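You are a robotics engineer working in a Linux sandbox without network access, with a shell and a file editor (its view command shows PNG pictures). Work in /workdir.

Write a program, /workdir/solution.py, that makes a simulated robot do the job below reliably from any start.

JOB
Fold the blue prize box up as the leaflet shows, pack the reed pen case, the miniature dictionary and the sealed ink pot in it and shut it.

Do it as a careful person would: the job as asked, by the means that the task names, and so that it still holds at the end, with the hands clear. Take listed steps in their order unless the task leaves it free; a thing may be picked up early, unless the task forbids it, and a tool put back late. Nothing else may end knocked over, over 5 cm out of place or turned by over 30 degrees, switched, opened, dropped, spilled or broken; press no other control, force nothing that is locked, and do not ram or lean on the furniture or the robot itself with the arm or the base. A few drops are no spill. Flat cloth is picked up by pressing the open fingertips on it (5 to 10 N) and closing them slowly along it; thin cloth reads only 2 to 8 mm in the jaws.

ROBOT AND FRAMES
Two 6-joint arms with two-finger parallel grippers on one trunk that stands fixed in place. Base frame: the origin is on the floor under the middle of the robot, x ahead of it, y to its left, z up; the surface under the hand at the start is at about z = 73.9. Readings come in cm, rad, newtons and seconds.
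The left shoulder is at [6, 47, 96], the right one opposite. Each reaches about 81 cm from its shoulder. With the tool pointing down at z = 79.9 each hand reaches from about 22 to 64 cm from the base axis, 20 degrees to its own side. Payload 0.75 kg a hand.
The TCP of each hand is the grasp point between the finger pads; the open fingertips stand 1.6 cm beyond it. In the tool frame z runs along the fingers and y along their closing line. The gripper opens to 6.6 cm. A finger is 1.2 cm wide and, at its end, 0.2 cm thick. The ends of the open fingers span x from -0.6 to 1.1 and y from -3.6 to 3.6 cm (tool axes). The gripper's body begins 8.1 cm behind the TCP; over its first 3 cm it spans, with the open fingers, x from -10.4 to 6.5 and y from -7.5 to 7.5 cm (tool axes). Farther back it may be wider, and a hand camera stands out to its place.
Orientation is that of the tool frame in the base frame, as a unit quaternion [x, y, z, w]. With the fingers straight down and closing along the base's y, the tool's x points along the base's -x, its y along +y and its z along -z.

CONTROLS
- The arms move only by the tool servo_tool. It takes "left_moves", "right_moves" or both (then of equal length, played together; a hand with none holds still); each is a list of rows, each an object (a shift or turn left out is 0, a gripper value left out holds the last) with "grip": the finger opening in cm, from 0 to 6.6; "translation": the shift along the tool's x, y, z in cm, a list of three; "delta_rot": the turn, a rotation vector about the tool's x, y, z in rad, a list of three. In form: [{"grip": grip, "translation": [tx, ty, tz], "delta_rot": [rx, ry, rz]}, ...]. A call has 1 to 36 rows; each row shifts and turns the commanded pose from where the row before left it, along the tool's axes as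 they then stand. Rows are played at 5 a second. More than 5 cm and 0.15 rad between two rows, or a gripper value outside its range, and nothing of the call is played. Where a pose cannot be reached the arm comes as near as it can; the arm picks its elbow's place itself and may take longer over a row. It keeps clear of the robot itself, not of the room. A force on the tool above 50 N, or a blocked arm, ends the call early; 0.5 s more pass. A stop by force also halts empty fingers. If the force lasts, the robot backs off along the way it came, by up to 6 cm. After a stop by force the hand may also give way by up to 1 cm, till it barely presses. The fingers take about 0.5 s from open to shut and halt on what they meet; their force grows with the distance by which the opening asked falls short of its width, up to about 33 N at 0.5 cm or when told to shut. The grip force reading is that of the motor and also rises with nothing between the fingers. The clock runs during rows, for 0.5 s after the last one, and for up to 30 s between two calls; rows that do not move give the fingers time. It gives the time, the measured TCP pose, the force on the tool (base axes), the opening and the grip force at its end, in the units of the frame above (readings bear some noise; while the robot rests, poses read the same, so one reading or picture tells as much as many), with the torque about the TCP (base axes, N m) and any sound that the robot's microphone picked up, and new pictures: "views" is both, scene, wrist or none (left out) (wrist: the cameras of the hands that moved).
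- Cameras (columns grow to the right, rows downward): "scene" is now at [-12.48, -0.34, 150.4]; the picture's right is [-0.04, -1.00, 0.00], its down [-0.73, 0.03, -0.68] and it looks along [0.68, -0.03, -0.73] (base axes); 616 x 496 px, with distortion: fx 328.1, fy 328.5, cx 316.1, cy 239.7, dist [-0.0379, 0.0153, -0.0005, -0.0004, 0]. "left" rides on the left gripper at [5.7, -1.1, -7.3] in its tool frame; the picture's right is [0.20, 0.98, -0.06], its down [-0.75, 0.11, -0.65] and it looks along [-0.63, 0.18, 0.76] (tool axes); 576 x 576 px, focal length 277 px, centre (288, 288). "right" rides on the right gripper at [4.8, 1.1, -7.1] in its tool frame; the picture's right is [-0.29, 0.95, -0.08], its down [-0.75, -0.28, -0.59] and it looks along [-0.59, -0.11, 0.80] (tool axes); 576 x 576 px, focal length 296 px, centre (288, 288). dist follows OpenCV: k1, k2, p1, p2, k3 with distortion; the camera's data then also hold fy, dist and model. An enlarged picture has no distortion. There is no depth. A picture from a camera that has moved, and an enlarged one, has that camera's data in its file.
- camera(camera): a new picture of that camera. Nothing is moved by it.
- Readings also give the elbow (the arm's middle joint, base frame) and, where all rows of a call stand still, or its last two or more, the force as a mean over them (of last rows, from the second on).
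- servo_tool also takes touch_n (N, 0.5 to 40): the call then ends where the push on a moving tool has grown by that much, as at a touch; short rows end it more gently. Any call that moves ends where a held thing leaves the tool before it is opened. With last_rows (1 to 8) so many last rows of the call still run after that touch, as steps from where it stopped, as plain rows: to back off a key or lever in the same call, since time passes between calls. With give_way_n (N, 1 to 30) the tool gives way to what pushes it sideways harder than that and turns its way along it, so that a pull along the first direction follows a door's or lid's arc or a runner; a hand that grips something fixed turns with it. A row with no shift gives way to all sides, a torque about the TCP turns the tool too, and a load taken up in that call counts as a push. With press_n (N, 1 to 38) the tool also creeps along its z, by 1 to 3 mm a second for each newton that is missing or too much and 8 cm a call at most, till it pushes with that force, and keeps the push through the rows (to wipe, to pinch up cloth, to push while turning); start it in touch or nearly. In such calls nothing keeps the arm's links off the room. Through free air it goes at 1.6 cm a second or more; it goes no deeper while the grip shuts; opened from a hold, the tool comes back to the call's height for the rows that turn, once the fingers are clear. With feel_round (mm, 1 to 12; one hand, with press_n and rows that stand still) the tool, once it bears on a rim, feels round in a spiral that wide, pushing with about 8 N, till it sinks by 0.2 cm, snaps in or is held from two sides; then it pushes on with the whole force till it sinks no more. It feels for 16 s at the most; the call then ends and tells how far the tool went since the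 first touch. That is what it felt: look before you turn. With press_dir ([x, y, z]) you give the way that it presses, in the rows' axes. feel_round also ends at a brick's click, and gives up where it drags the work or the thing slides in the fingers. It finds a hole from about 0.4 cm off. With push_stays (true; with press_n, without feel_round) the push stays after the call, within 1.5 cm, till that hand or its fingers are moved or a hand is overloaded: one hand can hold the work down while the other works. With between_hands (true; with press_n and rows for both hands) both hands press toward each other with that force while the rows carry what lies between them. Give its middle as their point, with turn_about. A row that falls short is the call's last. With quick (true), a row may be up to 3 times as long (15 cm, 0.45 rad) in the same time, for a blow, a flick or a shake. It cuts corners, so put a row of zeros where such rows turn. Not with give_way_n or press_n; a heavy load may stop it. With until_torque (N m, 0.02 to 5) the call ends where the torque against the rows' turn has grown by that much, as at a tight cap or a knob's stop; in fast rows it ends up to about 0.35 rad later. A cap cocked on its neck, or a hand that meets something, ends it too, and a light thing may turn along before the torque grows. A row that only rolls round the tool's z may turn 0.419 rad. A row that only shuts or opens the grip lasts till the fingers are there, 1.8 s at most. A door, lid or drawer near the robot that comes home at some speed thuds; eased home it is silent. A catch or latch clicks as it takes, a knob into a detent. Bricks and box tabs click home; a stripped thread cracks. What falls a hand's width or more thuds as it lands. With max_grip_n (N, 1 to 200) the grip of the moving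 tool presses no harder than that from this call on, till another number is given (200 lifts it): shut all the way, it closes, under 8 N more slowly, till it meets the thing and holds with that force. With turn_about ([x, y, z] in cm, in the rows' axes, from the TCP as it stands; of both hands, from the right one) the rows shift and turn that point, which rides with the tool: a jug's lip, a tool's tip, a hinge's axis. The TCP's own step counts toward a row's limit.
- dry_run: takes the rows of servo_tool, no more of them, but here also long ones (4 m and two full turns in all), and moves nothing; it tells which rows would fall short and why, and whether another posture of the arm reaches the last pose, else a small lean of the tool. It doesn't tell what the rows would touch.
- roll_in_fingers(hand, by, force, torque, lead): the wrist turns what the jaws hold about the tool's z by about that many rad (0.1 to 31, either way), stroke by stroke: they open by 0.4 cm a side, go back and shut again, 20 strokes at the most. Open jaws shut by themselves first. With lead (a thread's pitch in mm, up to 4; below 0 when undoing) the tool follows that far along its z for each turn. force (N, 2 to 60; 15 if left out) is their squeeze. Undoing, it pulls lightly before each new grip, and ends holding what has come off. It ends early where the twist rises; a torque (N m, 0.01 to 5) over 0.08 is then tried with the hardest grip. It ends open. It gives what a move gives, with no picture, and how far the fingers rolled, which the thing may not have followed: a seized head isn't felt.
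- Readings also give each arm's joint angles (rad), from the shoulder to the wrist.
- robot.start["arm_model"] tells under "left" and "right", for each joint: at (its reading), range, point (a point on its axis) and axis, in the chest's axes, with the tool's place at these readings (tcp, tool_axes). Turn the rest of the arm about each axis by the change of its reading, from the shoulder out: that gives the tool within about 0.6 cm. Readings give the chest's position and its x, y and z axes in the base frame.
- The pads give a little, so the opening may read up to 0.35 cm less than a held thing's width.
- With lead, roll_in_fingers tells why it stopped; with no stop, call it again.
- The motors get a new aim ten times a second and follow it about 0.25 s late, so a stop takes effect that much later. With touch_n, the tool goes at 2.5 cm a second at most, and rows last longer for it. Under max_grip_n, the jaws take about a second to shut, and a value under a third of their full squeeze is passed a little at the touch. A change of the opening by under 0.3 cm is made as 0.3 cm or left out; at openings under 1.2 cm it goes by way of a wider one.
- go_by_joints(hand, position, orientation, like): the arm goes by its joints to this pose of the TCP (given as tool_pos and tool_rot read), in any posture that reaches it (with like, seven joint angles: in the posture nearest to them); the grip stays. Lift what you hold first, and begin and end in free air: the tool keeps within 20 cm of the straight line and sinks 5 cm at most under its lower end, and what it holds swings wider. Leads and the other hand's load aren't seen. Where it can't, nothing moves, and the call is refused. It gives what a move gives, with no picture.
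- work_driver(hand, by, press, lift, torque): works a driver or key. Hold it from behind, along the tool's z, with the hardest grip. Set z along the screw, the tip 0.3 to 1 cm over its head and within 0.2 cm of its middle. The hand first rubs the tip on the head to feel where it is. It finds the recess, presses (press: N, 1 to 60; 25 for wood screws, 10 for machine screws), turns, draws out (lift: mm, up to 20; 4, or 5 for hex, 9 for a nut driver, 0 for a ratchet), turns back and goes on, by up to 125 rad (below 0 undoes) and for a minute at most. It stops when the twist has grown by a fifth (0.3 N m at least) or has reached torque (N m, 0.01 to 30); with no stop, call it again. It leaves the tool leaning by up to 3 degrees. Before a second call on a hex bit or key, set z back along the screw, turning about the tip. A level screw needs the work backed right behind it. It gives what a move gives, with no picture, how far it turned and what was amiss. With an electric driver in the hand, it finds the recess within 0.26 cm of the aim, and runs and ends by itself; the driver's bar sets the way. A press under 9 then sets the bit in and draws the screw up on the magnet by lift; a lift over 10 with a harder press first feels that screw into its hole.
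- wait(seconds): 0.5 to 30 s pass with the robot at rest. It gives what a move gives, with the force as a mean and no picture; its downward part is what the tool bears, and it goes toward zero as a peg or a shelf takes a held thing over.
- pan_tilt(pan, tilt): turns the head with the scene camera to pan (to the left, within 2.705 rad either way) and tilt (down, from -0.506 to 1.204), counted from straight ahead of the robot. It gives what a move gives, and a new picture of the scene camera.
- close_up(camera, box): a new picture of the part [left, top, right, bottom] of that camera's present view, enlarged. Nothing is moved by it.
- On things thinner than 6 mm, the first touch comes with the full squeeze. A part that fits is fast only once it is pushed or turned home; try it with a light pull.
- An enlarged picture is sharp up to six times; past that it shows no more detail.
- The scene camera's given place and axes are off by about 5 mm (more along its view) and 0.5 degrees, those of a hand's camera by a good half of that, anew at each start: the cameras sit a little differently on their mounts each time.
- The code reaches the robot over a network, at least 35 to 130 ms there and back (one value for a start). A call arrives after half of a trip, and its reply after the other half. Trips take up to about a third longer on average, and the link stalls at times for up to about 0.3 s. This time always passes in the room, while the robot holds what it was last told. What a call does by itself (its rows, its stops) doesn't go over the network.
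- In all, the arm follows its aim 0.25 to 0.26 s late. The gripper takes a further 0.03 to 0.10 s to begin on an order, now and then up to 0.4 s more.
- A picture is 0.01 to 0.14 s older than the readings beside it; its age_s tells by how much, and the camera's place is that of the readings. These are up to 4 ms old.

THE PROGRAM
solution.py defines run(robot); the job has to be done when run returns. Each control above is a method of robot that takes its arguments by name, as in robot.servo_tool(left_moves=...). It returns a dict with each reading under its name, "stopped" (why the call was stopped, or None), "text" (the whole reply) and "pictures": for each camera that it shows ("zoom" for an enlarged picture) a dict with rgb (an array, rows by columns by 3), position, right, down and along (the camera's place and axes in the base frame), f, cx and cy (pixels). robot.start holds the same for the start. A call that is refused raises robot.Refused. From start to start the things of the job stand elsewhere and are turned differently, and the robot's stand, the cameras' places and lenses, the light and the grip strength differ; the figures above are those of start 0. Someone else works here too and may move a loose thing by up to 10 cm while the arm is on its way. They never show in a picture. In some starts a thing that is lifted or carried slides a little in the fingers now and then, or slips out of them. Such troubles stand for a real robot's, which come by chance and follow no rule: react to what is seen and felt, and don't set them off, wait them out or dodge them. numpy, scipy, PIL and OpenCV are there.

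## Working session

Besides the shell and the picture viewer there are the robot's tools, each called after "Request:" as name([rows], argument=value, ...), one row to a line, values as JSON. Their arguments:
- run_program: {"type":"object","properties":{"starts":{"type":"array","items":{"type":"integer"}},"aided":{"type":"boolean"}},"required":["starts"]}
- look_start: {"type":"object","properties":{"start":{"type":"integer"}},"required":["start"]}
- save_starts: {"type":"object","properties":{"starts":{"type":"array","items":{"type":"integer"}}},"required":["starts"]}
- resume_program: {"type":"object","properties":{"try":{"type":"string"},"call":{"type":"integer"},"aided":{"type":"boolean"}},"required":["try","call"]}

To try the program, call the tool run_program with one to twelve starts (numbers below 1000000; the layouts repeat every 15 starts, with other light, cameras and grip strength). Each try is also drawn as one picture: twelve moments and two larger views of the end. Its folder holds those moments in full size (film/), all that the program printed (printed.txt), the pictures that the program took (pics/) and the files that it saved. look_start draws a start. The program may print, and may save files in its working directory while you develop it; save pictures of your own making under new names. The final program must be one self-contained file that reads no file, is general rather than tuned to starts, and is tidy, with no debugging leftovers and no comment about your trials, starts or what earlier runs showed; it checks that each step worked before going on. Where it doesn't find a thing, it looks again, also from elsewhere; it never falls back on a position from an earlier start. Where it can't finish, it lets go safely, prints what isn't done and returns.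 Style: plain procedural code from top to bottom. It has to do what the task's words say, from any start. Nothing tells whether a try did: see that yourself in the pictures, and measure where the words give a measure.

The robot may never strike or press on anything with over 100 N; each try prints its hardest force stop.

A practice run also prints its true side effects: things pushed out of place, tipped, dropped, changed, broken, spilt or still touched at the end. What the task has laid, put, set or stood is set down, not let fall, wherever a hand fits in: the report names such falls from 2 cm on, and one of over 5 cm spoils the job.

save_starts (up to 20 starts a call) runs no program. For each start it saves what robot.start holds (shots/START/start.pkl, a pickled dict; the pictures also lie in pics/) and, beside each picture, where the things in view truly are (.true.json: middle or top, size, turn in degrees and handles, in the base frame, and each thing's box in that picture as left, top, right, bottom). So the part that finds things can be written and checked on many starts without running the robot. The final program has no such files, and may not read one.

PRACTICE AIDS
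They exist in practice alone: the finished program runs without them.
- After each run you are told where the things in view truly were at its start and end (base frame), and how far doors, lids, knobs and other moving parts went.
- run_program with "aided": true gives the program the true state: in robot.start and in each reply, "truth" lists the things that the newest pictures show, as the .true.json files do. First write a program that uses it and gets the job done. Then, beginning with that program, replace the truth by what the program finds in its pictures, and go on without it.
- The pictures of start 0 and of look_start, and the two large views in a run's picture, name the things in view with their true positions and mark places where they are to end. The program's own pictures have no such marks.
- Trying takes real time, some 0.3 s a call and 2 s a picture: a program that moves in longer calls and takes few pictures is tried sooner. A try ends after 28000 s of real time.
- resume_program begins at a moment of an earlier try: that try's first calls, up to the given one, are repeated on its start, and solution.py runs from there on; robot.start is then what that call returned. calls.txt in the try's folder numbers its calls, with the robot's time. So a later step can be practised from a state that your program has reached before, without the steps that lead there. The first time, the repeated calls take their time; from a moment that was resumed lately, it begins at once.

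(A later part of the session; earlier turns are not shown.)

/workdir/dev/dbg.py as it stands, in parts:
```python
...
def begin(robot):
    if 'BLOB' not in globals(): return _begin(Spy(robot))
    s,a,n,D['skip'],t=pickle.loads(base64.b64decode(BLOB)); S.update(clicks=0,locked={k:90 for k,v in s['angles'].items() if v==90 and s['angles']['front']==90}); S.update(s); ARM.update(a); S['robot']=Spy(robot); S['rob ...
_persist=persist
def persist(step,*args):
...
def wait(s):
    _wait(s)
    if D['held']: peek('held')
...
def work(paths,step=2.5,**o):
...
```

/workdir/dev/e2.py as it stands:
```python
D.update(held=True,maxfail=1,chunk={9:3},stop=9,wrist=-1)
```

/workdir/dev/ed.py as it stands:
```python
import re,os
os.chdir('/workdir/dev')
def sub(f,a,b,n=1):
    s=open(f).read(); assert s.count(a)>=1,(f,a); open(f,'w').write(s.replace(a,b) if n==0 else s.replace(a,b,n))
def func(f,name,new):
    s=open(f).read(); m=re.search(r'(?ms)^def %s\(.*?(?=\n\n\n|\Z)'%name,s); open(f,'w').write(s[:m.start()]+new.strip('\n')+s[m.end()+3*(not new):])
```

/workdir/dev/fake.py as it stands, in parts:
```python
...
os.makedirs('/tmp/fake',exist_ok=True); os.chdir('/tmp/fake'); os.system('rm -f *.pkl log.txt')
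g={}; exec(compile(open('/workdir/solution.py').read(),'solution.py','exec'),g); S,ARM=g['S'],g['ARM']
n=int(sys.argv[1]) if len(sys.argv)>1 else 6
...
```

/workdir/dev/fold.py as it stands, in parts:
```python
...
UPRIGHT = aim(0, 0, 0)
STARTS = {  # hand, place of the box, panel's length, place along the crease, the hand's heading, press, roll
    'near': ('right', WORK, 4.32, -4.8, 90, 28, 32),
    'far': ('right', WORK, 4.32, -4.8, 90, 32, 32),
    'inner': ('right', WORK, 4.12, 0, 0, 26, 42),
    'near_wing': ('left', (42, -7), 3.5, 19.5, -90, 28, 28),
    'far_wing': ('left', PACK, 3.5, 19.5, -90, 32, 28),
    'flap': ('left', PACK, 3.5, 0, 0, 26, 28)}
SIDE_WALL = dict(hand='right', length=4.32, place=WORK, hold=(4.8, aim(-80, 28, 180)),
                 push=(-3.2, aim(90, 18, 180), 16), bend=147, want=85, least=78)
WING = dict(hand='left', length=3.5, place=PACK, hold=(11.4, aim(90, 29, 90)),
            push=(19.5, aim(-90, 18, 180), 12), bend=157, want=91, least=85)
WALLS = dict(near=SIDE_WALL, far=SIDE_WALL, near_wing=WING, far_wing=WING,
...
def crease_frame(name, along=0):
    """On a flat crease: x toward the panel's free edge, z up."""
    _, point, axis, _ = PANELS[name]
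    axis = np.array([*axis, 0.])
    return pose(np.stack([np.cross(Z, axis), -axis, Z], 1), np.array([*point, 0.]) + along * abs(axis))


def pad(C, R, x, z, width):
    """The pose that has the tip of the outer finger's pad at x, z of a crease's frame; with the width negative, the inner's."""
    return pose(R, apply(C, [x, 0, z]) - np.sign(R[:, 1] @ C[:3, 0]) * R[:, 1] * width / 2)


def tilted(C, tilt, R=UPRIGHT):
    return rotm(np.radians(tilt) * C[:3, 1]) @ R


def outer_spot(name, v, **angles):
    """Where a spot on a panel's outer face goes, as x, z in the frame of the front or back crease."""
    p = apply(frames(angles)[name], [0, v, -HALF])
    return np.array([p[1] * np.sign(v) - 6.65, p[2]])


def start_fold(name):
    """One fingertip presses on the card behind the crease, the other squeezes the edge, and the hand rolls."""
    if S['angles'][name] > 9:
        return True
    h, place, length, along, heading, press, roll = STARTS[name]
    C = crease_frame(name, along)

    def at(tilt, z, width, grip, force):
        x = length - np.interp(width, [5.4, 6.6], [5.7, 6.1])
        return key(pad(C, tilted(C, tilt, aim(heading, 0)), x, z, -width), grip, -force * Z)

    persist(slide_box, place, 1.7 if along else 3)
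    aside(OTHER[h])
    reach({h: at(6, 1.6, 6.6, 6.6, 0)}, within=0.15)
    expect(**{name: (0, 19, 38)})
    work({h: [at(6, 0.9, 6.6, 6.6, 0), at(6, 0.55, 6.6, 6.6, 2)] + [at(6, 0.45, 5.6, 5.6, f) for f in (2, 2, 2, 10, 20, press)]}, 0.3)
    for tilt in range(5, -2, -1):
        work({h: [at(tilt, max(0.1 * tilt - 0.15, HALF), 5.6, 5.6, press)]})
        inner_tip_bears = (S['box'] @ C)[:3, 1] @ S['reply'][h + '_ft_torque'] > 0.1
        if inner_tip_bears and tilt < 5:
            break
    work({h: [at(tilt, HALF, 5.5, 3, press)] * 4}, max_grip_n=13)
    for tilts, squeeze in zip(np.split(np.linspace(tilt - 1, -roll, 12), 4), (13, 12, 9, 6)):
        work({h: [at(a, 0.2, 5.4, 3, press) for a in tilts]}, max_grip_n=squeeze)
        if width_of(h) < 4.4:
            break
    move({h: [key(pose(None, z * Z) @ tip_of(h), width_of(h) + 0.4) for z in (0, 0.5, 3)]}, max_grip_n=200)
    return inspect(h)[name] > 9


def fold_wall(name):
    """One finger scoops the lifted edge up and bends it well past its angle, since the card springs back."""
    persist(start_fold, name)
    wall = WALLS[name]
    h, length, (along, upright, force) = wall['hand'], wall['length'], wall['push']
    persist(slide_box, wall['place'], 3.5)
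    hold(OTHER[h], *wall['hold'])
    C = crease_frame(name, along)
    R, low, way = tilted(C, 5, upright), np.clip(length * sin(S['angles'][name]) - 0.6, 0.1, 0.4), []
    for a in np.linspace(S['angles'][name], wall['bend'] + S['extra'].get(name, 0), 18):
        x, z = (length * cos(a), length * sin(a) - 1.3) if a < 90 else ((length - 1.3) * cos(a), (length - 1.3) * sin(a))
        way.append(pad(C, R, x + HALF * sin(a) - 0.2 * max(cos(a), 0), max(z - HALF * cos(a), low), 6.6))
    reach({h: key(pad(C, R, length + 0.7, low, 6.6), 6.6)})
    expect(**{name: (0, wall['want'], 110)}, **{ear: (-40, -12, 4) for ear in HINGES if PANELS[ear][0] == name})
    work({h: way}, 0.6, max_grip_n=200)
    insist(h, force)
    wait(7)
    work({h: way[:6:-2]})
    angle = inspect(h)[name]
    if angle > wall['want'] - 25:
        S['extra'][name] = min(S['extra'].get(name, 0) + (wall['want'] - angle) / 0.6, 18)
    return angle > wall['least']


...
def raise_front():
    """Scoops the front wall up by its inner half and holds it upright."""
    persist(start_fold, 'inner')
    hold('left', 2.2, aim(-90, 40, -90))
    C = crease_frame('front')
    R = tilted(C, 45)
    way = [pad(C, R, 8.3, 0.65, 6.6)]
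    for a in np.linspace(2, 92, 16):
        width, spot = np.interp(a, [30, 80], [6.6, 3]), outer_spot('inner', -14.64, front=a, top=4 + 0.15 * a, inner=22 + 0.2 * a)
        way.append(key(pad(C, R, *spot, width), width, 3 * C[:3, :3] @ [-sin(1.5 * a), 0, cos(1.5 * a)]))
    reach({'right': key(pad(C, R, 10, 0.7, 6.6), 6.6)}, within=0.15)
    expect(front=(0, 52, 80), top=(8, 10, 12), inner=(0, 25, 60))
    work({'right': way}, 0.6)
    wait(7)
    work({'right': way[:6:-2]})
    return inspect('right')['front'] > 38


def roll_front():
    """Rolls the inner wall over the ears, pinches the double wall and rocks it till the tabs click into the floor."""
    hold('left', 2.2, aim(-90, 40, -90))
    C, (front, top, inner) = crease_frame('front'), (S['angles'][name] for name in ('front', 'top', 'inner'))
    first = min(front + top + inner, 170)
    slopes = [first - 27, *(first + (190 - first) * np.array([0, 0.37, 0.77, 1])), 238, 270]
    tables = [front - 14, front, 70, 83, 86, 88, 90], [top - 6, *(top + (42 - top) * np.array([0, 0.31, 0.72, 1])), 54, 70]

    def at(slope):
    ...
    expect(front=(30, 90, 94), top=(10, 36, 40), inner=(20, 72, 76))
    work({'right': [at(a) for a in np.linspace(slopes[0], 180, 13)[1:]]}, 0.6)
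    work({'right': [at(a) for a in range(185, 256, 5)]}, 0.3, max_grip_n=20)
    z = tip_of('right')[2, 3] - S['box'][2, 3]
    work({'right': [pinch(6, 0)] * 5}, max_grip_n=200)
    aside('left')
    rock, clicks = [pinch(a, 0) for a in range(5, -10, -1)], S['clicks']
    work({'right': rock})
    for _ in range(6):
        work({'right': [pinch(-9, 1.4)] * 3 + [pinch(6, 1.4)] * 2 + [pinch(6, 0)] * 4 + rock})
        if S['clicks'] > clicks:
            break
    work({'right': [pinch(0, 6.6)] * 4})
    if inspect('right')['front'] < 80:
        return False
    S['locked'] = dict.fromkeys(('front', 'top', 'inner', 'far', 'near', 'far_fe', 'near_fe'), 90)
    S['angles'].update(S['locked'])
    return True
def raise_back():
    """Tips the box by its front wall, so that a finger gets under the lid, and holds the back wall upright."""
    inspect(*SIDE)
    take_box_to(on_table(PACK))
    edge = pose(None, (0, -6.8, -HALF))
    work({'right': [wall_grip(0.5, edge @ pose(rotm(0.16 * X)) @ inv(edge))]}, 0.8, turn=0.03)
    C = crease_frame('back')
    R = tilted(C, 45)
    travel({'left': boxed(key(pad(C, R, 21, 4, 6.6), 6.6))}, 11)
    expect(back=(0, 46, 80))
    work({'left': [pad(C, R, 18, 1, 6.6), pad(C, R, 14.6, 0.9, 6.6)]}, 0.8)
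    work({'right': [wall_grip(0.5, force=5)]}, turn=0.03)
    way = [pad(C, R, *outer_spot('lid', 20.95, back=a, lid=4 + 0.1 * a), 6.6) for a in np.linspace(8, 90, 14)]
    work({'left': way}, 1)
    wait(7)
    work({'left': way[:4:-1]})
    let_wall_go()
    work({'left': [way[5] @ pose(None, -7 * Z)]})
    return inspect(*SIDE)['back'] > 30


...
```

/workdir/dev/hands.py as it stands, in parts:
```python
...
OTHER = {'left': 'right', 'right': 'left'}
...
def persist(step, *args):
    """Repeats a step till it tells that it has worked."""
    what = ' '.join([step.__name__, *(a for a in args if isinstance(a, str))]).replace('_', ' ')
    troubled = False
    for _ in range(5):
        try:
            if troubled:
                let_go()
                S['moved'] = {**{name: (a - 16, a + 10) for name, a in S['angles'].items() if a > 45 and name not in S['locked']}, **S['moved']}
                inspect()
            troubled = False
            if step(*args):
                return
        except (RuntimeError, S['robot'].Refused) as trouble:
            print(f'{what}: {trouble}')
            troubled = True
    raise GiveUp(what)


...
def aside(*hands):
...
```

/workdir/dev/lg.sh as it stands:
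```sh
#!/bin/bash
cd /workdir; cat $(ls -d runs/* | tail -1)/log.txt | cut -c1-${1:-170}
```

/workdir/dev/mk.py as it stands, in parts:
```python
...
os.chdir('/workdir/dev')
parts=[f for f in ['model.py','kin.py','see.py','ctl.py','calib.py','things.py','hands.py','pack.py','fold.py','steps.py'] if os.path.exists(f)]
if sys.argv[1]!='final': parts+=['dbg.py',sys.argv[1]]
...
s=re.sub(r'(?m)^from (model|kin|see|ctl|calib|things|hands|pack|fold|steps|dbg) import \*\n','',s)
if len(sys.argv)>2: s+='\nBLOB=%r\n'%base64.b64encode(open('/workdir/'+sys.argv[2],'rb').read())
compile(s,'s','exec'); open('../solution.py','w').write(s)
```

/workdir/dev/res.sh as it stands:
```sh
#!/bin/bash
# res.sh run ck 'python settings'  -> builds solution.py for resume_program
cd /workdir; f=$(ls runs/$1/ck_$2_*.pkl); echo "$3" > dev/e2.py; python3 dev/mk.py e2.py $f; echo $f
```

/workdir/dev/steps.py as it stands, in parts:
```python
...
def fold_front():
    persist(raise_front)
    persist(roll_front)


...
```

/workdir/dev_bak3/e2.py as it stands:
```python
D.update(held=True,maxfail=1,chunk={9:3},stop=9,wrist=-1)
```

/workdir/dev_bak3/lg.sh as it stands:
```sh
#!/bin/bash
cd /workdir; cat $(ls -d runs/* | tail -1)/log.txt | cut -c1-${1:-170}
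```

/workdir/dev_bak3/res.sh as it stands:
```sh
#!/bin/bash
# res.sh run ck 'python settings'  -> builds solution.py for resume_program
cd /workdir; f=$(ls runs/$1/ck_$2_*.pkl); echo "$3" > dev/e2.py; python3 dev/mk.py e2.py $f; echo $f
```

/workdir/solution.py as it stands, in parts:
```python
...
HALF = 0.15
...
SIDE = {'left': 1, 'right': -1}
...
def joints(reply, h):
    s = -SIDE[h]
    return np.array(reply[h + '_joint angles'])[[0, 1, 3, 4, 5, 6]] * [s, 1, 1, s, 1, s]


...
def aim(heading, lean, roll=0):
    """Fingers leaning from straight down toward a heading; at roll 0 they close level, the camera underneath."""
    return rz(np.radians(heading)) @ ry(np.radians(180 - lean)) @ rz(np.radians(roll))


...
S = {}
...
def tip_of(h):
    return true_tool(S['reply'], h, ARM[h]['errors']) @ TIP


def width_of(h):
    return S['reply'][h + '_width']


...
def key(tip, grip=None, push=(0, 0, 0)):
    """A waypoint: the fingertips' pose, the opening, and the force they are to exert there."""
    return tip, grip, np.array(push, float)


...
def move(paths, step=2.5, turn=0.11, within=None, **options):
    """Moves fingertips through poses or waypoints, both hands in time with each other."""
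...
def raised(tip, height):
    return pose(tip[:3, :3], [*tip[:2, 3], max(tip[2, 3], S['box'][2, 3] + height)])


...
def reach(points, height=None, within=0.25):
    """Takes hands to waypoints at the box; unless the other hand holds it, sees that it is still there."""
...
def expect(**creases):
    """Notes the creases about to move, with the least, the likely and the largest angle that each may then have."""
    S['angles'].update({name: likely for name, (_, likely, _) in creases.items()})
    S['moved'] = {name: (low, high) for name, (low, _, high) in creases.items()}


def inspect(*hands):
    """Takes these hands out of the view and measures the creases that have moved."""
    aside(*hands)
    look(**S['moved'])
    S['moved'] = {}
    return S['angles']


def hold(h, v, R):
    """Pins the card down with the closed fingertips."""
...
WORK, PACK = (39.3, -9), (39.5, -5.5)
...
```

```bash
cd /workdir
cd dev && python3 - <<'E'
from ed import *
sub('mk.py',"""s+='\\nBLOB=%r\\n'%base64.b64encode(open('/workdir/'+sys.argv[2],'rb').read())""","""s+='\\nBLOB=%r\\n'%[base64.b64encode(open('/workdir/'+f,'rb').read()) for f in sys.argv[2:]]""")
sub('dbg.py',"pickle.loads(base64.b64decode(BLOB));","min((pickle.loads(base64.b64decode(b)) for b in BLOB),key=lambda c:sum(abs(joints(c[0]['reply'],h)-joints(robot.start,h)).sum() for h in SIDE));")
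open('res.sh','w').write('''#!/bin/bash
# res.sh 'run1 run2 (globs)' ck 'python settings'  -> builds solution.py for resume_program
cd /workdir; f=$(for r in $1; do ls runs/$r/ck_$2_*.pkl; done); echo "$3" > dev/e2.py; python3 dev/mk.py e2.py $f; echo $f
''')
sub('fold.py','''def roll_front():''','''def crease_top():
    """Presses close behind the front wall's upper crease, which would else lag behind the inner wall's."""
    hold('left', 2.2, aim(-90, 40, -90))
    C, (front, top, inner) = crease_frame('front'), (S['angles'][name] for name in ('front', 'top', 'inner'))

    def at(front, top, inner, inward=0, down=0):
        x, z = outer_spot('inner', -12.8, front=front, top=top, inner=inner)
        return key(pad(C, tilted(C, np.interp(front + top + inner, [100, 200], [55, 20])), x, z, -0.3), 0, inward * Y - down * Z)

    way = [at(front - 16, top, inner), at(front, top, inner), at(70, top + 8, inner + 4, 2), at(90, top + 16, inner + 8, 5, 2),
           at(90, 55, 35, 4, 6), at(90, 70, 38, 2, 10), at(90, 85, 42, 1, 12)]
    reach({'right': way[0]}, within=0.15)
    expect(front=(40, 52, 64), top=(0, 45, 64), inner=(0, 27, 64))
    work({'right': way}, 0.3)
    wait(5)
    work({'right': [key(tip) for tip, _, _ in way[:1:-1]]}, 0.8)
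    angles = inspect('right')
    return angles['top'] + angles['inner'] > 50


def roll_front():''')
sub('steps.py',"    persist(roll_front)","    persist(crease_top)\n    persist(roll_front)")
E
cd ..; dev/res.sh "058_start16 058_start19 058_start23" 17 "D.update(held=True,rec=True,stop=19,maxfail=1,chunk={18:1,19:5})"
```

```text
runs/058_start16/ck_17_275.pkl runs/058_start19/ck_17_275.pkl runs/058_start23/ck_17_336.pkl
```

Request:
resume_program(try="058_start19", call=275, aided=true)

```text
start 19: the program ran to its end; ended at 536 s after 32 calls; force stops 0; side effects: prize is still touched; picture: runs/059_start19/film.png
truly, at the start (base frame, cm): blue prize box middle [43.6, -11.6, 74.1], turned 26.0 degrees; reed pen case middle [57.6, 34.8, 75.0], turned 16.0 degrees; blue prize box inside top [43.5, -11.5, 74.2], turned 26.0 degrees; miniature dictionary middle [52.2, -32.3, 75.3], turned -94.0 degrees; sealed ink pot middle [42.1, -37.6, 75.4], turned -116.0 degrees; blue prize box inner wall middle [49.6, -24.0, 74.1], turned to 0.0 degrees (shut 90.0, open 0.0); blue prize box wall top middle [48.5, -21.8, 74.1], turned to -0.0 degrees (shut 90.0, open 0.0); blue prize box left front ear middle [37.8, -24.5, 74.1], turned to -0.0 degrees (shut 90.0, open 0.0); blue prize box front wall middle [47.4, -19.6, 74.1], turned to -0.0 degrees (shut 90.0, open 0.0); blue prize box left side middle [33.9, -16.4, 74.1], turned to 0.0 degrees (shut 90.0, open 0.0); blue prize box left lid wing middle [27.2, -0.2, 74.1], turned to 0.0 degrees (shut 90.0, open 0.0); blue prize box right front ear middle [57.3, -15.1, 74.1], turned to -0.0 degrees (shut 90.0, open 0.0); blue prize box lid middle [36.2, 3.8, 74.1], turned to -0.0 degrees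 (shut 90.0, open 0.0); blue prize box lid flap middle [32.7, 10.8, 74.1], turned to 0.0 degrees (shut 90.0, open 0.0); blue prize box left back ear middle [30.1, -8.5, 74.1], turned to 0.0 degrees (shut 90.0, open 0.0); blue prize box back wall middle [39.8, -3.7, 74.1], turned to -0.0 degrees (shut 90.0, open 0.0)
truly, at the end (base frame, cm): blue prize box middle [39.8, -8.0, 74.1], turned 1.0 degrees; reed pen case middle [57.6, 34.8, 75.0], turned 16.0 degrees; blue prize box inside top [39.8, -7.8, 74.2], turned 1.0 degrees; miniature dictionary middle [53.2, -36.1, 75.3], turned -90.0 degrees; sealed ink pot middle [42.1, -37.6, 75.4], turned -116.0 degrees; blue prize box back wall middle [39.7, 0.8, 74.1], turned to 0.0 degrees (shut 90.0, open 0.0); blue prize box right back ear middle [47.0, -1.3, 77.0], turned to 82.9 degrees (shut 90.0, open 0.0); blue prize box left back ear middle [32.6, -1.6, 77.0], turned to 87.6 degrees (shut 90.0, open 0.0); blue prize box right side middle [49.3, -7.9, 76.0], turned to 66.5 degrees (shut 90.0, open 0.0); blue prize box left side middle [30.3, -8.1, 76.1], turned to 68.1 degrees (shut 90.0, open 0.0); blue prize box front wall middle [39.9, -15.7, 76.0], turned to 61.8 degrees (shut 90.0, open 0.0); blue prize box right front ear middle [46.9, -14.2, 77.1], turned to 90.1 degrees (shut 90.0, open 0.0); blue prize box left front ear middle [32.9, -14.4, 77.1], turned to 89.9 degrees (shut 90.0, open 0.0); blue prize box wall top middle [39.9, -16.7, 78.2], turned to 24.0 degrees (shut 90.0, open 0.0); blue prize box inner wall middle [39.9, -16.2, 80.6], turned to 18.4 degrees (shut 90.0, open 0.0); blue prize box lid middle [39.6, 9.1, 74.1], turned to -0.0 degrees (shut 90.0, open 0.0)
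truly, parts that move: blue prize box inner wall turns from 90 (shut) to 0 (open) degrees: 0 at the start, 0 to 39.8 on the way, 18.4 at the end; blue prize box wall top turns from 90 (shut) to 0 (open) degrees: -0 at the start, -0 to 46 on the way, 24 at the end; blue prize box left front ear turns from 90 (shut) to 0 (open) degrees: -0 at the start, -17.7 to 150.9 on the way, 89.9 at the end; blue prize box front wall turns from 90 (shut) to 0 (open) degrees: -0 at the start, -0.1 to 106.7 on the way, 61.8 at the end; blue prize box left side turns from 90 (shut) to 0 (open) degrees: 0 at the start, -7.6 to 142.2 on the way, 68.1 at the end; blue prize box left lid wing turns from 90 (shut) to 0 (open) degrees: 0 at the start, 0 to 0 on the way, 0 at the end; blue prize box right front ear turns from 90 (shut) to 0 (open) degrees: -0 at the start, -10.6 to 150.9 on the way, 90.1 at the end; blue prize box lid turns from 90 (shut) to 0 (open) degrees: -0 at the start, -0.3 to 0.3 on the way, -0 at the end
failed crease_top  306
```

```bash
cd /workdir; dev/lg.sh | cut -c1-170 | head -70
```

```text
== 18 crease_top  #275 t503 real 323
    right goal [ -0.   -11.35   3.86] at [ -0.04 -11.29   3.9 ] push [0. 0. 0.] F [2.7, 0.7, -5.1] w 0.0 19.0
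   row 1/7 #280 far=81 far_be=83 far_fe=88 front=53 inner=18 near=81 near_be=88 near_fe=86 top=8 [39.8, -8.0] 0.0 
    right goal [  0.   -10.08   4.98] at [  0.17 -10.08   4.79] push [0. 0. 0.] F [-1.3, -1.2, -3.9] w 0.0 19.7
   row 2/7 #282  [39.8, -8.0] 0.0 
    right goal [-0.   -8.01  5.75] at [-0.06 -8.01  5.59] push [-0.  2.  0.] F [0.9, -1.7, -3.7] w 0.0 19.5
   row 3/7 #284 front=74 [39.8, -8.0] 0.0 
    right goal [-0.   -5.67  5.67] at [-0.12 -5.92  5.39] push [-0.  5. -2.] F [-3.2, -8.2, -1.0] w 0.0 19.5
   row 4/7 #286 far_fe=122 front=94 inner=21 near=79 near_fe=117 top=15 [39.8, -8.0] 0.0 
    right goal [-0.   -5.07  4.79] at [-0.11 -4.9   5.08] push [-0.  4. -6.] F [-5.8, -7.1, 12.4] w 0.0 19.7
   row 5/7 #288 far=70 far_fe=148 front=104 inner=25 near=69 near_fe=146 top=18 [39.8, -8.0] 1.0 
    right goal [-0.   -5.01  4.28] at [-0.1  -4.57  4.73] push [ -0.   2. -10.] F [-5.7, -3.6, 18.0] w 0.0 19.4
   row 6/7 #290 far=68 inner=28 near_fe=148 top=37 [39.8, -8.0] 1.0 
    right goal [-0.   -5.11  3.75] at [-0.11 -4.43  4.57] push [ -0.   1. -12.] F [-6.2, -1.0, 22.2] w 0.0 19.4
   row 7/7 #292 far_fe=150 front=106 near=67 near_fe=150 top=44 [39.8, -8.0] 1.0 
   held #294 far=66 inner=25 top=46 [39.8, -8.0] 1.0 
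    right goal [-0.   -5.11  3.75] at [-0.01 -4.38  4.61] push [0. 0. 0.] F [-0.7, 1.2, 6.3] w 0.0 19.5
   row 1/5 #296 far_fe=148 near_fe=148 top=43 [39.8, -8.0] 1.0 
    right goal [-0.   -5.01  4.28] at [ 0.01 -4.59  4.77] push [0. 0. 0.] F [2.3, 3.4, 2.7] w 0.0 19.6
   row 2/5 #298 far_fe=138 inner=23 near=65 near_fe=138 top=37 [39.8, -8.0] 1.0 
    right goal [-0.   -5.07  4.79] at [-0.01 -4.91  5.01] push [0. 0. 0.] F [3.9, 2.4, 0.5] w 0.0 19.5
   row 3/5 #300 far=65 far_fe=127 front=102 inner=22 near_fe=127 top=33 [39.8, -8.0] 1.0 
    right goal [-0.   -5.67  5.67] at [ 0.1  -5.92  5.49] push [0. 0. 0.] F [0.7, 0.3, 2.1] w 0.0 19.4
   row 4/5 #302 far_fe=101 front=90 inner=20 near=67 near_fe=100 top=27 [39.8, -8.0] 1.0 
    right goal [-0.   -8.01  5.75] at [ 0.18 -8.11  5.58] push [0. 0. 0.] F [1.9, 1.3, 2.9] w 0.0 19.4
   row 5/5 #304 far=66 far_fe=90 front=68 near_fe=90 top=25 [39.8, -8.0] 1.0 
   look #306 d0.1 s0.53 (39.5 -7.7 0.5) front=62  EST inner 23/18 far 81/66 near 82/68
   FAILED crease_top 
   failed #307  [39.8, -8.0] 1.0 
```

```bash
cd /workdir; for a in "16 96 113" "17 109 128" "29 112 129" "17 236 252" "29 243 261"; do set -- $a; sed -n "$2,$3p" runs/058_start$1/calls.txt | awk '{printf "%s:%.1f%s ",$1,$2-t,($4=="close_up"?"L":""); t=$2}'; echo; done; grep -A12 "== 9" runs/058_start16/log.txt | cut -c1-200 | head -14
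```

```text
96:137.6 97:0.1L 98:1.4 99:0.8 100:0.8 101:0.1L 102:3.0 103:0.8 104:0.7 105:1.4 106:1.2 107:1.7 108:1.3 109:1.8 110:0.7 111:2.4 112:2.6 113:3.8 
109:177.0L 110:1.5 111:0.8 112:0.8 113:0.9 114:0.8 115:0.1L 116:3.1 117:0.8 118:0.8 119:0.8 120:6.3 121:1.2 122:1.8 123:1.3 124:1.7 125:0.8 126:2.5 127:2.6 128:3.8 
112:187.2L 113:1.5 114:0.8 115:0.1L 116:3.0 117:0.8 118:0.9 119:0.9 120:0.9 121:6.2 122:1.2 123:1.7 124:1.8 125:1.4 126:0.9 127:2.4 128:3.1 129:4.0 
236:447.2 237:0.1L 238:1.4 239:0.1L 240:3.0 241:0.9 242:0.8 243:0.9 244:6.2 245:1.2 246:1.7 247:1.5 248:1.7 249:0.9 250:2.8 251:2.7 252:3.8 
243:470.2L 244:1.4 245:0.8 246:0.9 247:0.1L 248:3.1 249:0.8 250:0.8 251:0.9 252:0.8 253:6.2 254:1.2 255:1.8 256:1.7 257:1.6 258:1.5 259:2.2 260:2.6 261:3.9 
== 9 start_fold near #95 t130 real 93
   look #97 d0.0 s0.98 (40.3 -10.0 -1.4)   
   look #101 d0.0 s0.96 (40.4 -10.0 -1.4)   
   [110 153s] stopped in row 1 (right hand): the force on the tool passed its limit at 65 N (the readings are from after the
   ERROR start_fold near stopped in row 1 (right hand): the force on the tool passed its limit at 65 N (the readings are from after the stop); the commanded pose is now the measured one
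   look #114 d0.8 s0.87 (41.0 -9.7 -2.6) near=17  
== 9 start_fold near #114 t162 real 114
== 10 start_fold far #114 t162 real 114
   look #116 d0.0 s0.91 (41.0 -9.7 -2.6)   
   look #119 d0.0 s0.90 (41.0 -9.7 -2.6)   
   look #124 d0.4 s0.86 (39.7 -9.0 -0.3)   
   look #126 d0.0 s0.85 (39.7 -9.0 -0.3)   
   look #132 d0.0 s0.87 (39.7 -9.0 -0.3)   
   look #143 d0.7 s0.87 (39.1 -9.1 -2.1)   
```

```bash
cd /workdir/dev && python3 - <<'E'
from ed import *
func('fold.py','crease_top','')
sub('steps.py',"    persist(crease_top)\n","")
s=open('fold.py').read()
a,b=s.index("STARTS = "),s.index("SIDE_WALL = ")
s=s[:a]+'''STARTS = {  # hand, place of the box, from crease to edge, place along the crease, the hand's heading, span, press, roll
    'near': ('right', WORK, 4.32, -4.8, 90, 5.6, 28, 32),
    'far': ('right', WORK, 4.32, -4.8, 90, 5.6, 32, 32),
    'top': ('right', WORK, 4.79, 0, 0, 6.2, 28, 42),
    'near_wing': ('left', (42, -7), 3.5, 19.5, -90, 5.6, 28, 28),
    'far_wing': ('left', PACK, 3.5, 19.5, -90, 5.6, 32, 28),
    'flap': ('left', PACK, 3.5, 0, 0, 5.6, 26, 28)}
'''+s[b:]
open('fold.py','w').write(s)
func('fold.py','start_fold','''
def start_fold(name):
    """One fingertip presses on the card behind the crease, the other squeezes the edge, and the hand rolls."""
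    if S['angles'][name] > 9:
        return True
    h, place, length, along, heading, span, press, roll = STARTS[name]
    C = crease_frame(name, along)

    def at(tilt, z, grip, force, out=0):
        return key(pad(C, tilted(C, tilt, aim(heading, 0)), length - span - 0.1 + out, z, 0.2 - span), grip, -force * Z)

    persist(slide_box, place, 1.7 if along else 3)
    aside(OTHER[h])
    reach({h: at(6, 1.5, 6.6, 0, 0.5 * span - 2.6)}, within=0.15)
    expect(**{name: (0, 19, 38)})
    landing = [at(6, z, 6.6, force, 0.5 * span - 2.6) for z, force in ((0.85, 0), (0.5, 2))]
    work({h: landing + [at(6, 0.45, span, force) for force in (2, 2, 2, 10, 20, press)]}, 0.3)
    for tilt in range(5, -2, -1):
        work({h: [at(tilt, max(0.1 * tilt - 0.15, HALF), span, press)]})
        inner_tip_bears = (S['box'] @ C)[:3, 1] @ S['reply'][h + '_ft_torque'] > 0.1
        if inner_tip_bears and tilt < 5:
            break
    work({h: [at(tilt, HALF, 3, press)] * 2}, max_grip_n=13)
    for last, squeeze in ((-3, 13), (-13, 12), (-22, 9), (-roll, 6)):
        work({h: [at(last, 0.2, 3, press)]}, turn=0.06, max_grip_n=squeeze)
        if width_of(h) < span - 1.2:
            break
    move({h: [key(tip_of(h), 3, -press * k * Z) for k in (0.7, 0.4)] + [key(tip_of(h), min(width_of(h) + 0.4, 6.6))] * 2})
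    move({h: [raised(tip_of(h), 4)]}, 0.7, max_grip_n=200)
    return inspect(h)[name] > 9
''')
sub('fold.py',"""        work({h: [at(last, 0.2, 3, press)]}, turn=0.06, max_grip_n=squeeze)
""","""        work({h: [at(a, 0.2, 3, press) for a in range(last, tilt, 3)][::-1]}, max_grip_n=squeeze)
        tilt = last
""")
sub('fold.py',"persist(start_fold, 'inner')","persist(start_fold, 'top')")
sub('fold.py',"top=4 + 0.15 * a, inner=22 + 0.2 * a","top=20 + 0.25 * a, inner=3 + 0.1 * a")
sub('fold.py',"top=(8, 10, 12), inner=(0, 25, 60)","top=(0, 27, 60), inner=(2, 4, 6)")
sub('fold.py',"expect(back=(0, 46, 80))","expect(back=(0, 46, 80), lid=(0, 0, 40))")
sub('fold.py',"bend=157, want=91, least=85","bend=157, want=91, least=84")
sub('fold.py',"(wall['want'] - angle) / 0.6, 18)","(wall['want'] - angle) / 0.8, 18)")
sub('hands.py',"{name: (a - 16, a + 10) for name, a in S['angles'].items() if a > 45 and name not in S['locked']}","{name: (max(a - 16, min(a, 0)), a + 16) for name, a in S['angles'].items() if name not in S['locked']}")
E
cd ..; dev/res.sh "058_start16 058_start19 058_start23 058_start29" 16 "D.update(held=True,rec=True,stop=18,maxfail=2,chunk={18:4})"; sed -i 's/for _ in range(6):\n        work({.right.: \[pinch/XX/' solution.py; python3 - <<'E'
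s=open('/workdir/solution.py').read().replace("    for _ in range(6):\n        work({'right': [pinch","    for _ in range(0):\n        work({'right': [pinch").replace('maxfail=2','maxfail=1')
open('/workdir/solution.py','w').write(s)
E
```

```text
runs/058_start16/ck_16_242.pkl runs/058_start19/ck_16_237.pkl runs/058_start23/ck_16_303.pkl runs/058_start29/ck_16_241.pkl
```

Request:
resume_program(try="058_start19", call=237, aided=true)

```text
start 19: the program ran to its end; ended at 538 s after 68 calls; force stops 0; side effects: none; picture: runs/060_start19/film.png
truly, at the start (base frame, cm): blue prize box middle [43.6, -11.6, 74.1], turned 26.0 degrees; reed pen case middle [57.6, 34.8, 75.0], turned 16.0 degrees; blue prize box inside top [43.5, -11.5, 74.2], turned 26.0 degrees; miniature dictionary middle [52.2, -32.3, 75.3], turned -94.0 degrees; sealed ink pot middle [42.1, -37.6, 75.4], turned -116.0 degrees; blue prize box inner wall middle [49.6, -24.0, 74.1], turned to 0.0 degrees (shut 90.0, open 0.0); blue prize box wall top middle [48.5, -21.8, 74.1], turned to -0.0 degrees (shut 90.0, open 0.0); blue prize box left front ear middle [37.8, -24.5, 74.1], turned to -0.0 degrees (shut 90.0, open 0.0); blue prize box front wall middle [47.4, -19.6, 74.1], turned to -0.0 degrees (shut 90.0, open 0.0); blue prize box left side middle [33.9, -16.4, 74.1], turned to 0.0 degrees (shut 90.0, open 0.0); blue prize box left lid wing middle [27.2, -0.2, 74.1], turned to 0.0 degrees (shut 90.0, open 0.0); blue prize box right front ear middle [57.3, -15.1, 74.1], turned to -0.0 degrees (shut 90.0, open 0.0); blue prize box lid middle [36.2, 3.8, 74.1], turned to -0.0 degrees (shut 90.0, open 0.0); blue prize box lid flap middle [32.7, 10.8, 74.1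], turned to 0.0 degrees (shut 90.0, open 0.0); blue prize box left back ear middle [30.1, -8.5, 74.1], turned to 0.0 degrees (shut 90.0, open 0.0); blue prize box back wall middle [39.8, -3.7, 74.1], turned to -0.0 degrees (shut 90.0, open 0.0)
truly, at the end (base frame, cm): blue prize box middle [40.5, -7.0, 74.1], turned 2.0 degrees; blue prize box inside top [40.5, -6.8, 74.2], turned 2.0 degrees; miniature dictionary middle [53.2, -36.1, 75.3], turned -90.0 degrees; sealed ink pot middle [42.1, -37.6, 75.4], turned -116.0 degrees; blue prize box lid flap middle [39.8, 18.0, 74.1], turned to -0.0 degrees (shut 90.0, open 0.0); blue prize box wall top middle [40.8, -16.1, 77.8], turned to 55.7 degrees (shut 90.0, open 0.0); blue prize box inner wall middle [40.7, -13.9, 78.7], turned to 56.4 degrees (shut 90.0, open 0.0); blue prize box front wall middle [40.7, -14.9, 75.8], turned to 53.3 degrees (shut 90.0, open 0.0); blue prize box lid middle [40.0, 10.2, 74.1], turned to 0.0 degrees (shut 90.0, open 0.0); blue prize box left front ear middle [34.5, -13.6, 76.4], turned to 86.3 degrees (shut 90.0, open 0.0); blue prize box left lid wing middle [30.2, 10.1, 74.1], turned to 0.0 degrees (shut 90.0, open 0.0); blue prize box right lid wing middle [49.8, 10.7, 74.1], turned to 0.0 degrees (shut 90.0, open 0.0); blue prize box left side middle [31.7, -7.2, 76.2], turned to 84.7 degrees (shut 90.0, open 0.0); blue prize box back wall middle [40.2, 1.9, 74.1], turned to -0.0 degrees (shut 90.0, open 0.0); blue prize box left back ear middle [33.9, -0.7, 76.4], turned to 87.4 degrees (shut 90.0, open 0.0); blue prize box right side middle [49.4, -6.7, 76.2], turned to 82.8 degrees (shut 90.0, open 0.0)
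truly, parts that move: blue prize box inner wall turns from 90 (shut) to 0 (open) degrees: 0 at the start, -0.8 to 110.6 on the way, 56.4 at the end; blue prize box wall top turns from 90 (shut) to 0 (open) degrees: -0 at the start, -0 to 97.6 on the way, 55.7 at the end; blue prize box left front ear turns from 90 (shut) to 0 (open) degrees: -0 at the start, -17.7 to 147.1 on the way, 86.3 at the end; blue prize box front wall turns from 90 (shut) to 0 (open) degrees: -0 at the start, -0.1 to 92.9 on the way, 53.3 at the end; blue prize box left side turns from 90 (shut) to 0 (open) degrees: 0 at the start, -7.6 to 142.2 on the way, 84.7 at the end; blue prize box left lid wing turns from 90 (shut) to 0 (open) degrees: 0 at the start, 0 to 0 on the way, 0 at the end; blue prize box right front ear turns from 90 (shut) to 0 (open) degrees: -0 at the start, -10.6 to 147.7 on the way, 87.5 at the end; blue prize box lid turns from 90 (shut) to 0 (open) degrees: -0 at the start, -0.3 to 0.3 on the way, 0 at the end
failed roll_front  304
```

```bash
cd /workdir; dev/lg.sh | cut -c1-170 | head -70
```

```text
== 17 raise_front  #237 t432 real 272
   look #239 d0.2 s0.90 (38.8 -9.0 -0.4) far=81 far_be=146 far_fe=87 near=82 near_be=88 near_fe=86  
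   look #241 d0.0 s0.92 (38.8 -9.0 -0.4)   
   look #254 d2.5 s0.91 (40.2 -7.0 1.4) top=15  
   look #255 d0.0 s0.90 (40.2 -7.0 1.4)   
   look #257 d0.0 s0.89 (40.2 -7.0 1.4) far_be=83  
   look #259 d0.0 s0.88 (40.2 -7.0 1.4)   
   look #261 d0.1 s0.90 (40.2 -7.0 1.3)   
   held #267 far_fe=108 front=93 inner=10 near_fe=110 top=44 [40.5, -7.1] 2.0 
   look #270 d0.1 s0.83 (40.1 -6.9 1.5) far_fe=88 front=53 inner=2 near_fe=86 top=23  
== 18 roll_front  #270 t499 real 325
    right goal [  0.   -10.93   5.99] at [ -0.22 -11.     5.66] push [-0.   0.1 -0. ] F [-3.8, -1.3, 1.9] w 4.56 0.1
   row 4/12 #274 front=63 [40.5, -7.1] 2.0 
    right goal [ 0.   -7.46  5.56] at [-0.14 -7.65  5.34] push [-0.   0.7 -1.4] F [-4.8, -4.8, 3.8] w 4.56 0.1
   row 8/12 #276 far_fe=89 front=88 near_fe=89 top=27 [40.4, -7.1] 2.0 
    right goal [ 0.   -5.57  3.52] at [-0.12 -5.87  3.51] push [-0.   0.  -3.6] F [-7.4, -8.6, 12.0] w 4.6 1.1
   row 12/12 #278 far_fe=101 front=92 inner=24 near_fe=101 top=56 [40.4, -7.1] 2.0 
    right goal [ 0.   -5.26  2.7 ] at [ 0.07 -5.45  3.19] push [ 0.  0. -4.] F [-4.2, -3.7, 6.3] w 4.1 1.4
   row 4/15 #280 far=84 inner=33 near=85 top=62 [40.4, -7.1] 2.0 
    right goal [ 0.  -5.4  2.2] at [ 0.02 -5.73  2.01] push [ 0.  0. -4.] F [-3.5, -1.6, 5.9] w 3.24 1.5
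   row 8/15 #282 far=90 far_fe=91 front=89 inner=37 near=90 near_fe=91 top=95 [40.4, -7.1] 2.0 
   [283 517s] stopped in row 4 (right hand): the held thing left the tool; the commanded pose is now the measured one
    right goal [-0.   -5.71  1.81] at [-0.03 -5.79  1.75] push [ 0.  0. -4.] F [0.0, -2.0, 7.7] w 2.38 3.4
   row 12/15 #285 far_fe=90 inner=50 near_fe=90 top=98 [40.4, -7.1] 2.0 
    right goal [ 0.   -6.02  1.59] at [-0.01 -6.01  1.62] push [ 0.  0. -4.] F [-3.0, -3.0, 8.3] w 1.87 12.9
   row 15/15 #287 inner=60 [40.4, -7.1] 2.0 
    right goal [ 0.   -6.33  1.62] at [-0.06 -6.16  1.61] push [ 0.  0. -4.] F [4.0, 6.3, -0.9] w 1.83 26.7
   row 4/5 #289  [40.4, -7.3] 2.0 
    right goal [ 0.   -6.33  1.62] at [-0.06 -6.17  1.61] push [ 0.  0. -4.] F [2.8, 7.1, -0.5] w 1.83 27.5
   row 5/5 #291  [40.4, -7.3] 2.0 
    right goal [ 0.   -6.33  1.62] at [-0.05 -6.44  1.62] push [ 0.  0. -4.] F [-5.5, -7.0, 12.0] w 1.83 27.1
   row 4/15 #294 inner=63 top=96 [40.4, -7.5] 2.0 
    right goal [ 0.   -6.33  1.62] at [ 0.03 -6.36  1.56] push [ 0.  0. -4.] F [-5.6, -6.6, 10.1] w 1.91 26.6
   row 8/15 #296  [40.5, -7.5] 2.0 
    right goal [ 0.   -6.33  1.62] at [ 0.06 -6.33  1.58] push [ 0.  0. -4.] F [-4.7, -6.0, 8.3] w 1.99 27.2
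   row 12/15 #298 front=91 inner=70 top=89 [40.5, -7.5] 2.0 
    right goal [ 0.   -6.33  1.62] at [ 0.15 -6.41  1.49] push [ 0.  0. -4.] F [-1.7, -2.7, 7.9] w 0.97 27.0
   row 15/15 #300 inner=111 top=70 [40.6, -7.0] 2.0 
    right goal [ 0.   -6.33  1.62] at [-0.23 -6.55  1.06] push [ 0.  0. -4.] F [6.0, 5.2, -2.7] w 6.59 0.1
   row 4/4 #302 far=83 far_fe=88 front=53 inner=56 near=85 near_fe=86 top=56 [40.5, -7.0] 2.0 
   look #304 d0.2 s0.66 (40.2 -6.7 1.7)   EST top 49/56 inner 68/56
   FAILED roll_front 
   failed #305  [40.5, -7.0] 2.0 
```

```bash
cd /workdir; dev/res.sh "058_start16 058_start19 058_start23 058_start29" 16 "D.update(held=True,rec=True,maxfail=4,stop=25,chunk={18:40})"
```

```text
runs/058_start16/ck_16_242.pkl runs/058_start19/ck_16_237.pkl runs/058_start23/ck_16_303.pkl runs/058_start29/ck_16_241.pkl
```

Request:
resume_program(try="058_start19", call=237, aided=true)

```text
start 19: the program ran to its end; ended at 798 s after 192 calls; force stops 0; side effects: none; picture: runs/061_start19/film.png
truly, at the start (base frame, cm): blue prize box middle [43.6, -11.6, 74.1], turned 26.0 degrees; reed pen case middle [57.6, 34.8, 75.0], turned 16.0 degrees; blue prize box inside top [43.5, -11.5, 74.2], turned 26.0 degrees; miniature dictionary middle [52.2, -32.3, 75.3], turned -94.0 degrees; sealed ink pot middle [42.1, -37.6, 75.4], turned -116.0 degrees; blue prize box inner wall middle [49.6, -24.0, 74.1], turned to 0.0 degrees (shut 90.0, open 0.0); blue prize box wall top middle [48.5, -21.8, 74.1], turned to -0.0 degrees (shut 90.0, open 0.0); blue prize box left front ear middle [37.8, -24.5, 74.1], turned to -0.0 degrees (shut 90.0, open 0.0); blue prize box front wall middle [47.4, -19.6, 74.1], turned to -0.0 degrees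 (shut 90.0, open 0.0); blue prize box left side middle [33.9, -16.4, 74.1], turned to 0.0 degrees (shut 90.0, open 0.0); blue prize box left lid wing middle [27.2, -0.2, 74.1], turned to 0.0 degrees (shut 90.0, open 0.0); blue prize box right front ear middle [57.3, -15.1, 74.1], turned to -0.0 degrees (shut 90.0, open 0.0); blue prize box lid middle [36.2, 3.8, 74.1], turned to -0.0 degrees (shut 90.0, open 0.0); blue prize box lid flap middle [32.7, 10.8, 74.1], turned to 0.0 degrees (shut 90.0, open 0.0); blue prize box left back ear middle [30.1, -8.5, 74.1], turned to 0.0 degrees (shut 90.0, open 0.0); blue prize box back wall middle [39.8, -3.7, 74.1], turned to -0.0 degrees (shut 90.0, open 0.0)
truly, at the end (base frame, cm): blue prize box middle [40.1, -5.4, 74.1], turned 0.0 degrees; blue prize box inside top [40.1, -5.2, 74.2], turned 0.0 degrees; miniature dictionary middle [53.2, -36.1, 75.3], turned -90.0 degrees; sealed ink pot middle [42.1, -37.6, 75.4], turned -116.0 degrees; blue prize box lid flap middle [40.1, 12.5, 87.5], turned to 61.0 degrees (shut 90.0, open 0.0); blue prize box lid middle [40.1, 8.6, 81.5], turned to 0.3 degrees (shut 90.0, open 0.0); blue prize box left lid wing middle [32.0, 7.7, 82.8], turned to 95.6 degrees (shut 90.0, open 0.0); blue prize box wall top middle [40.2, -11.7, 78.5], turned to 74.4 degrees (shut 90.0, open 0.0); blue prize box front wall middle [40.2, -12.1, 76.2], turned to 89.6 degrees (shut 90.0, open 0.0); blue prize box left front ear middle [34.2, -11.8, 76.3], turned to 89.6 degrees (shut 90.0, open 0.0); blue prize box inner wall middle [40.2, -11.4, 76.4], turned to 104.3 degrees (shut 90.0, open 0.0); blue prize box right lid wing middle [48.0, 7.7, 82.8], turned to 100.4 degrees (shut 90.0, open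 0.0); blue prize box back wall middle [40.1, 2.8, 75.6], turned to 45.0 degrees (shut 90.0, open 0.0); blue prize box left side middle [31.4, -5.4, 76.2], turned to 88.6 degrees (shut 90.0, open 0.0); blue prize box left back ear middle [33.8, 1.0, 76.3], turned to 87.7 degrees (shut 90.0, open 0.0); blue prize box right back ear middle [46.4, 1.2, 76.3], turned to 84.8 degrees (shut 90.0, open 0.0)
truly, parts that move: blue prize box inner wall turns from 90 (shut) to 0 (open) degrees: 0 at the start, -0.8 to 108.7 on the way, 104.3 at the end; blue prize box wall top turns from 90 (shut) to 0 (open) degrees: -0 at the start, -0 to 82.5 on the way, 74.4 at the end; blue prize box left front ear turns from 90 (shut) to 0 (open) degrees: -0 at the start, -0 to 115.9 on the way, 89.6 at the end; blue prize box front wall turns from 90 (shut) to 0 (open) degrees: -0 at the start, -0.1 to 93.7 on the way, 89.6 at the end; blue prize box left side turns from 90 (shut) to 0 (open) degrees: 0 at the start, 0 to 88.7 on the way, 88.6 at the end; blue prize box left lid wing turns from 90 (shut) to 0 (open) degrees: 0 at the start, 0 to 162.2 on the way, 95.6 at the end; blue prize box right front ear turns from 90 (shut) to 0 (open) degrees: -0 at the start, -0 to 115.5 on the way, 89.5 at the end; blue prize box lid turns from 90 (shut) to 0 (open) degrees: -0 at the start, -0.1 to 10.3 on the way, 0.3 at the end
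```

Request:
resume_program(try="058_start23", call=303, aided=true)

```text
start 23: the program ran to its end; ended at 910 s after 195 calls; force stops 0; side effects: none; picture: runs/062_start23/film.png
truly, at the start (base frame, cm): blue prize box middle [47.6, -10.0, 73.1], turned 17.0 degrees; reed pen case middle [47.5, 34.0, 74.1], turned -17.0 degrees; blue prize box inside top [47.5, -9.8, 73.3], turned 17.0 degrees; miniature dictionary middle [66.7, -18.4, 74.4], turned -54.0 degrees; sealed ink pot middle [54.6, -28.8, 74.6], turned -79.0 degrees; blue prize box left front ear middle [39.8, -21.7, 73.1], turned to -0.0 degrees (shut 90.0, open 0.0); blue prize box left side middle [37.2, -13.1, 73.1], turned to 0.0 degrees (shut 90.0, open 0.0); blue prize box front wall middle [50.1, -18.4, 73.1], turned to -0.0 degrees (shut 90.0, open 0.0); blue prize box wall top middle [50.8, -20.8, 73.1], turned to -0.0 degrees (shut 90.0, open 0.0); blue prize box left back ear middle [34.7, -4.6, 73.1], turned to 0.0 degrees (shut 90.0, open 0.0); blue prize box inner wall middle [51.5, -23.2, 73.1], turned to 0.0 degrees (shut 90.0, open 0.0); blue prize box lid flap middle [40.5, 14.0, 73.1], turned to 0.0 degrees (shut 90.0, open 0.0); blue prize box back wall middle [45.1, -1.5, 73.1], turned to -0.0 degrees (shut 90.0, open 0.0); blue prize box left lid wing middle [33.2, 3.9, 73.1], turned to 0.0 degrees (shut 90.0, open 0.0); blue prize box lid middle [42.7, 6.4, 73.1], turned to -0.0 degrees (shut 90.0, open 0.0); blue prize box right front ear middle [60.5, -15.6, 73.1], turned to -0.0 degrees (shut 90.0, open 0.0)
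truly, at the end (base frame, cm): blue prize box middle [40.5, -5.7, 73.1], turned -1.0 degrees; reed pen case middle [47.5, 34.0, 74.1], turned -17.0 degrees; blue prize box inside top [40.5, -5.5, 73.3], turned -1.0 degrees; miniature dictionary middle [51.6, -35.8, 74.4], turned -89.0 degrees; sealed ink pot middle [52.2, -44.1, 74.6], turned -91.0 degrees; blue prize box lid flap middle [40.7, 12.4, 86.5], turned to 55.9 degrees (shut 90.0, open 0.0); blue prize box lid middle [40.7, 8.4, 80.5], turned to 0.1 degrees (shut 90.0, open 0.0); blue prize box left lid wing middle [32.5, 7.5, 81.8], turned to 92.1 degrees (shut 90.0, open 0.0); blue prize box wall top middle [40.5, -12.0, 77.5], turned to 82.4 degrees (shut 90.0, open 0.0); blue prize box front wall middle [40.5, -12.4, 75.3], turned to 89.4 degrees (shut 90.0, open 0.0); blue prize box left front ear middle [34.5, -12.0, 75.4], turned to 89.5 degrees (shut 90.0, open 0.0); blue prize box inner wall middle [40.5, -11.7, 75.4], turned to 96.5 degrees (shut 90.0, open 0.0); blue prize box right lid wing middle [49.0, 7.4, 81.8], turned to 86.3 degrees (shut 90.0, open 0.0); blue prize box right front ear middle [46.4, -12.1, 75.4], turned to 89.5 degrees (shut 90.0, open 0.0); blue prize box back wall middle [40.6, 2.5, 74.7], turned to 44.7 degrees (shut 90.0, open 0.0); blue prize box left side middle [31.8, -5.6, 75.3], turned to 88.8 degrees (shut 90.0, open 0.0)
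truly, parts that move: blue prize box left front ear turns from 90 (shut) to 0 (open) degrees: -0 at the start, -12.3 to 146.1 on the way, 89.5 at the end; blue prize box left side turns from 90 (shut) to 0 (open) degrees: 0 at the start, -9.9 to 140.2 on the way, 88.8 at the end; blue prize box front wall turns from 90 (shut) to 0 (open) degrees: -0 at the start, -0.1 to 91.5 on the way, 89.4 at the end; blue prize box wall top turns from 90 (shut) to 0 (open) degrees: -0 at the start, -0 to 92.1 on the way, 82.4 at the end; blue prize box left back ear turns from 90 (shut) to 0 (open) degrees: 0 at the start, -12.3 to 145.9 on the way, 85.7 at the end; blue prize box inner wall turns from 90 (shut) to 0 (open) degrees: 0 at the start, 0 to 108.5 on the way, 96.5 at the end; blue prize box lid flap turns from 90 (shut) to 0 (open) degrees: 0 at the start, 0 to 99.8 on the way, 55.9 at the end; blue prize box back wall turns from 90 (shut) to 0 (open) degrees: -0 at the start, -0.7 to 44.7 on the way, 44.7 at the end
```

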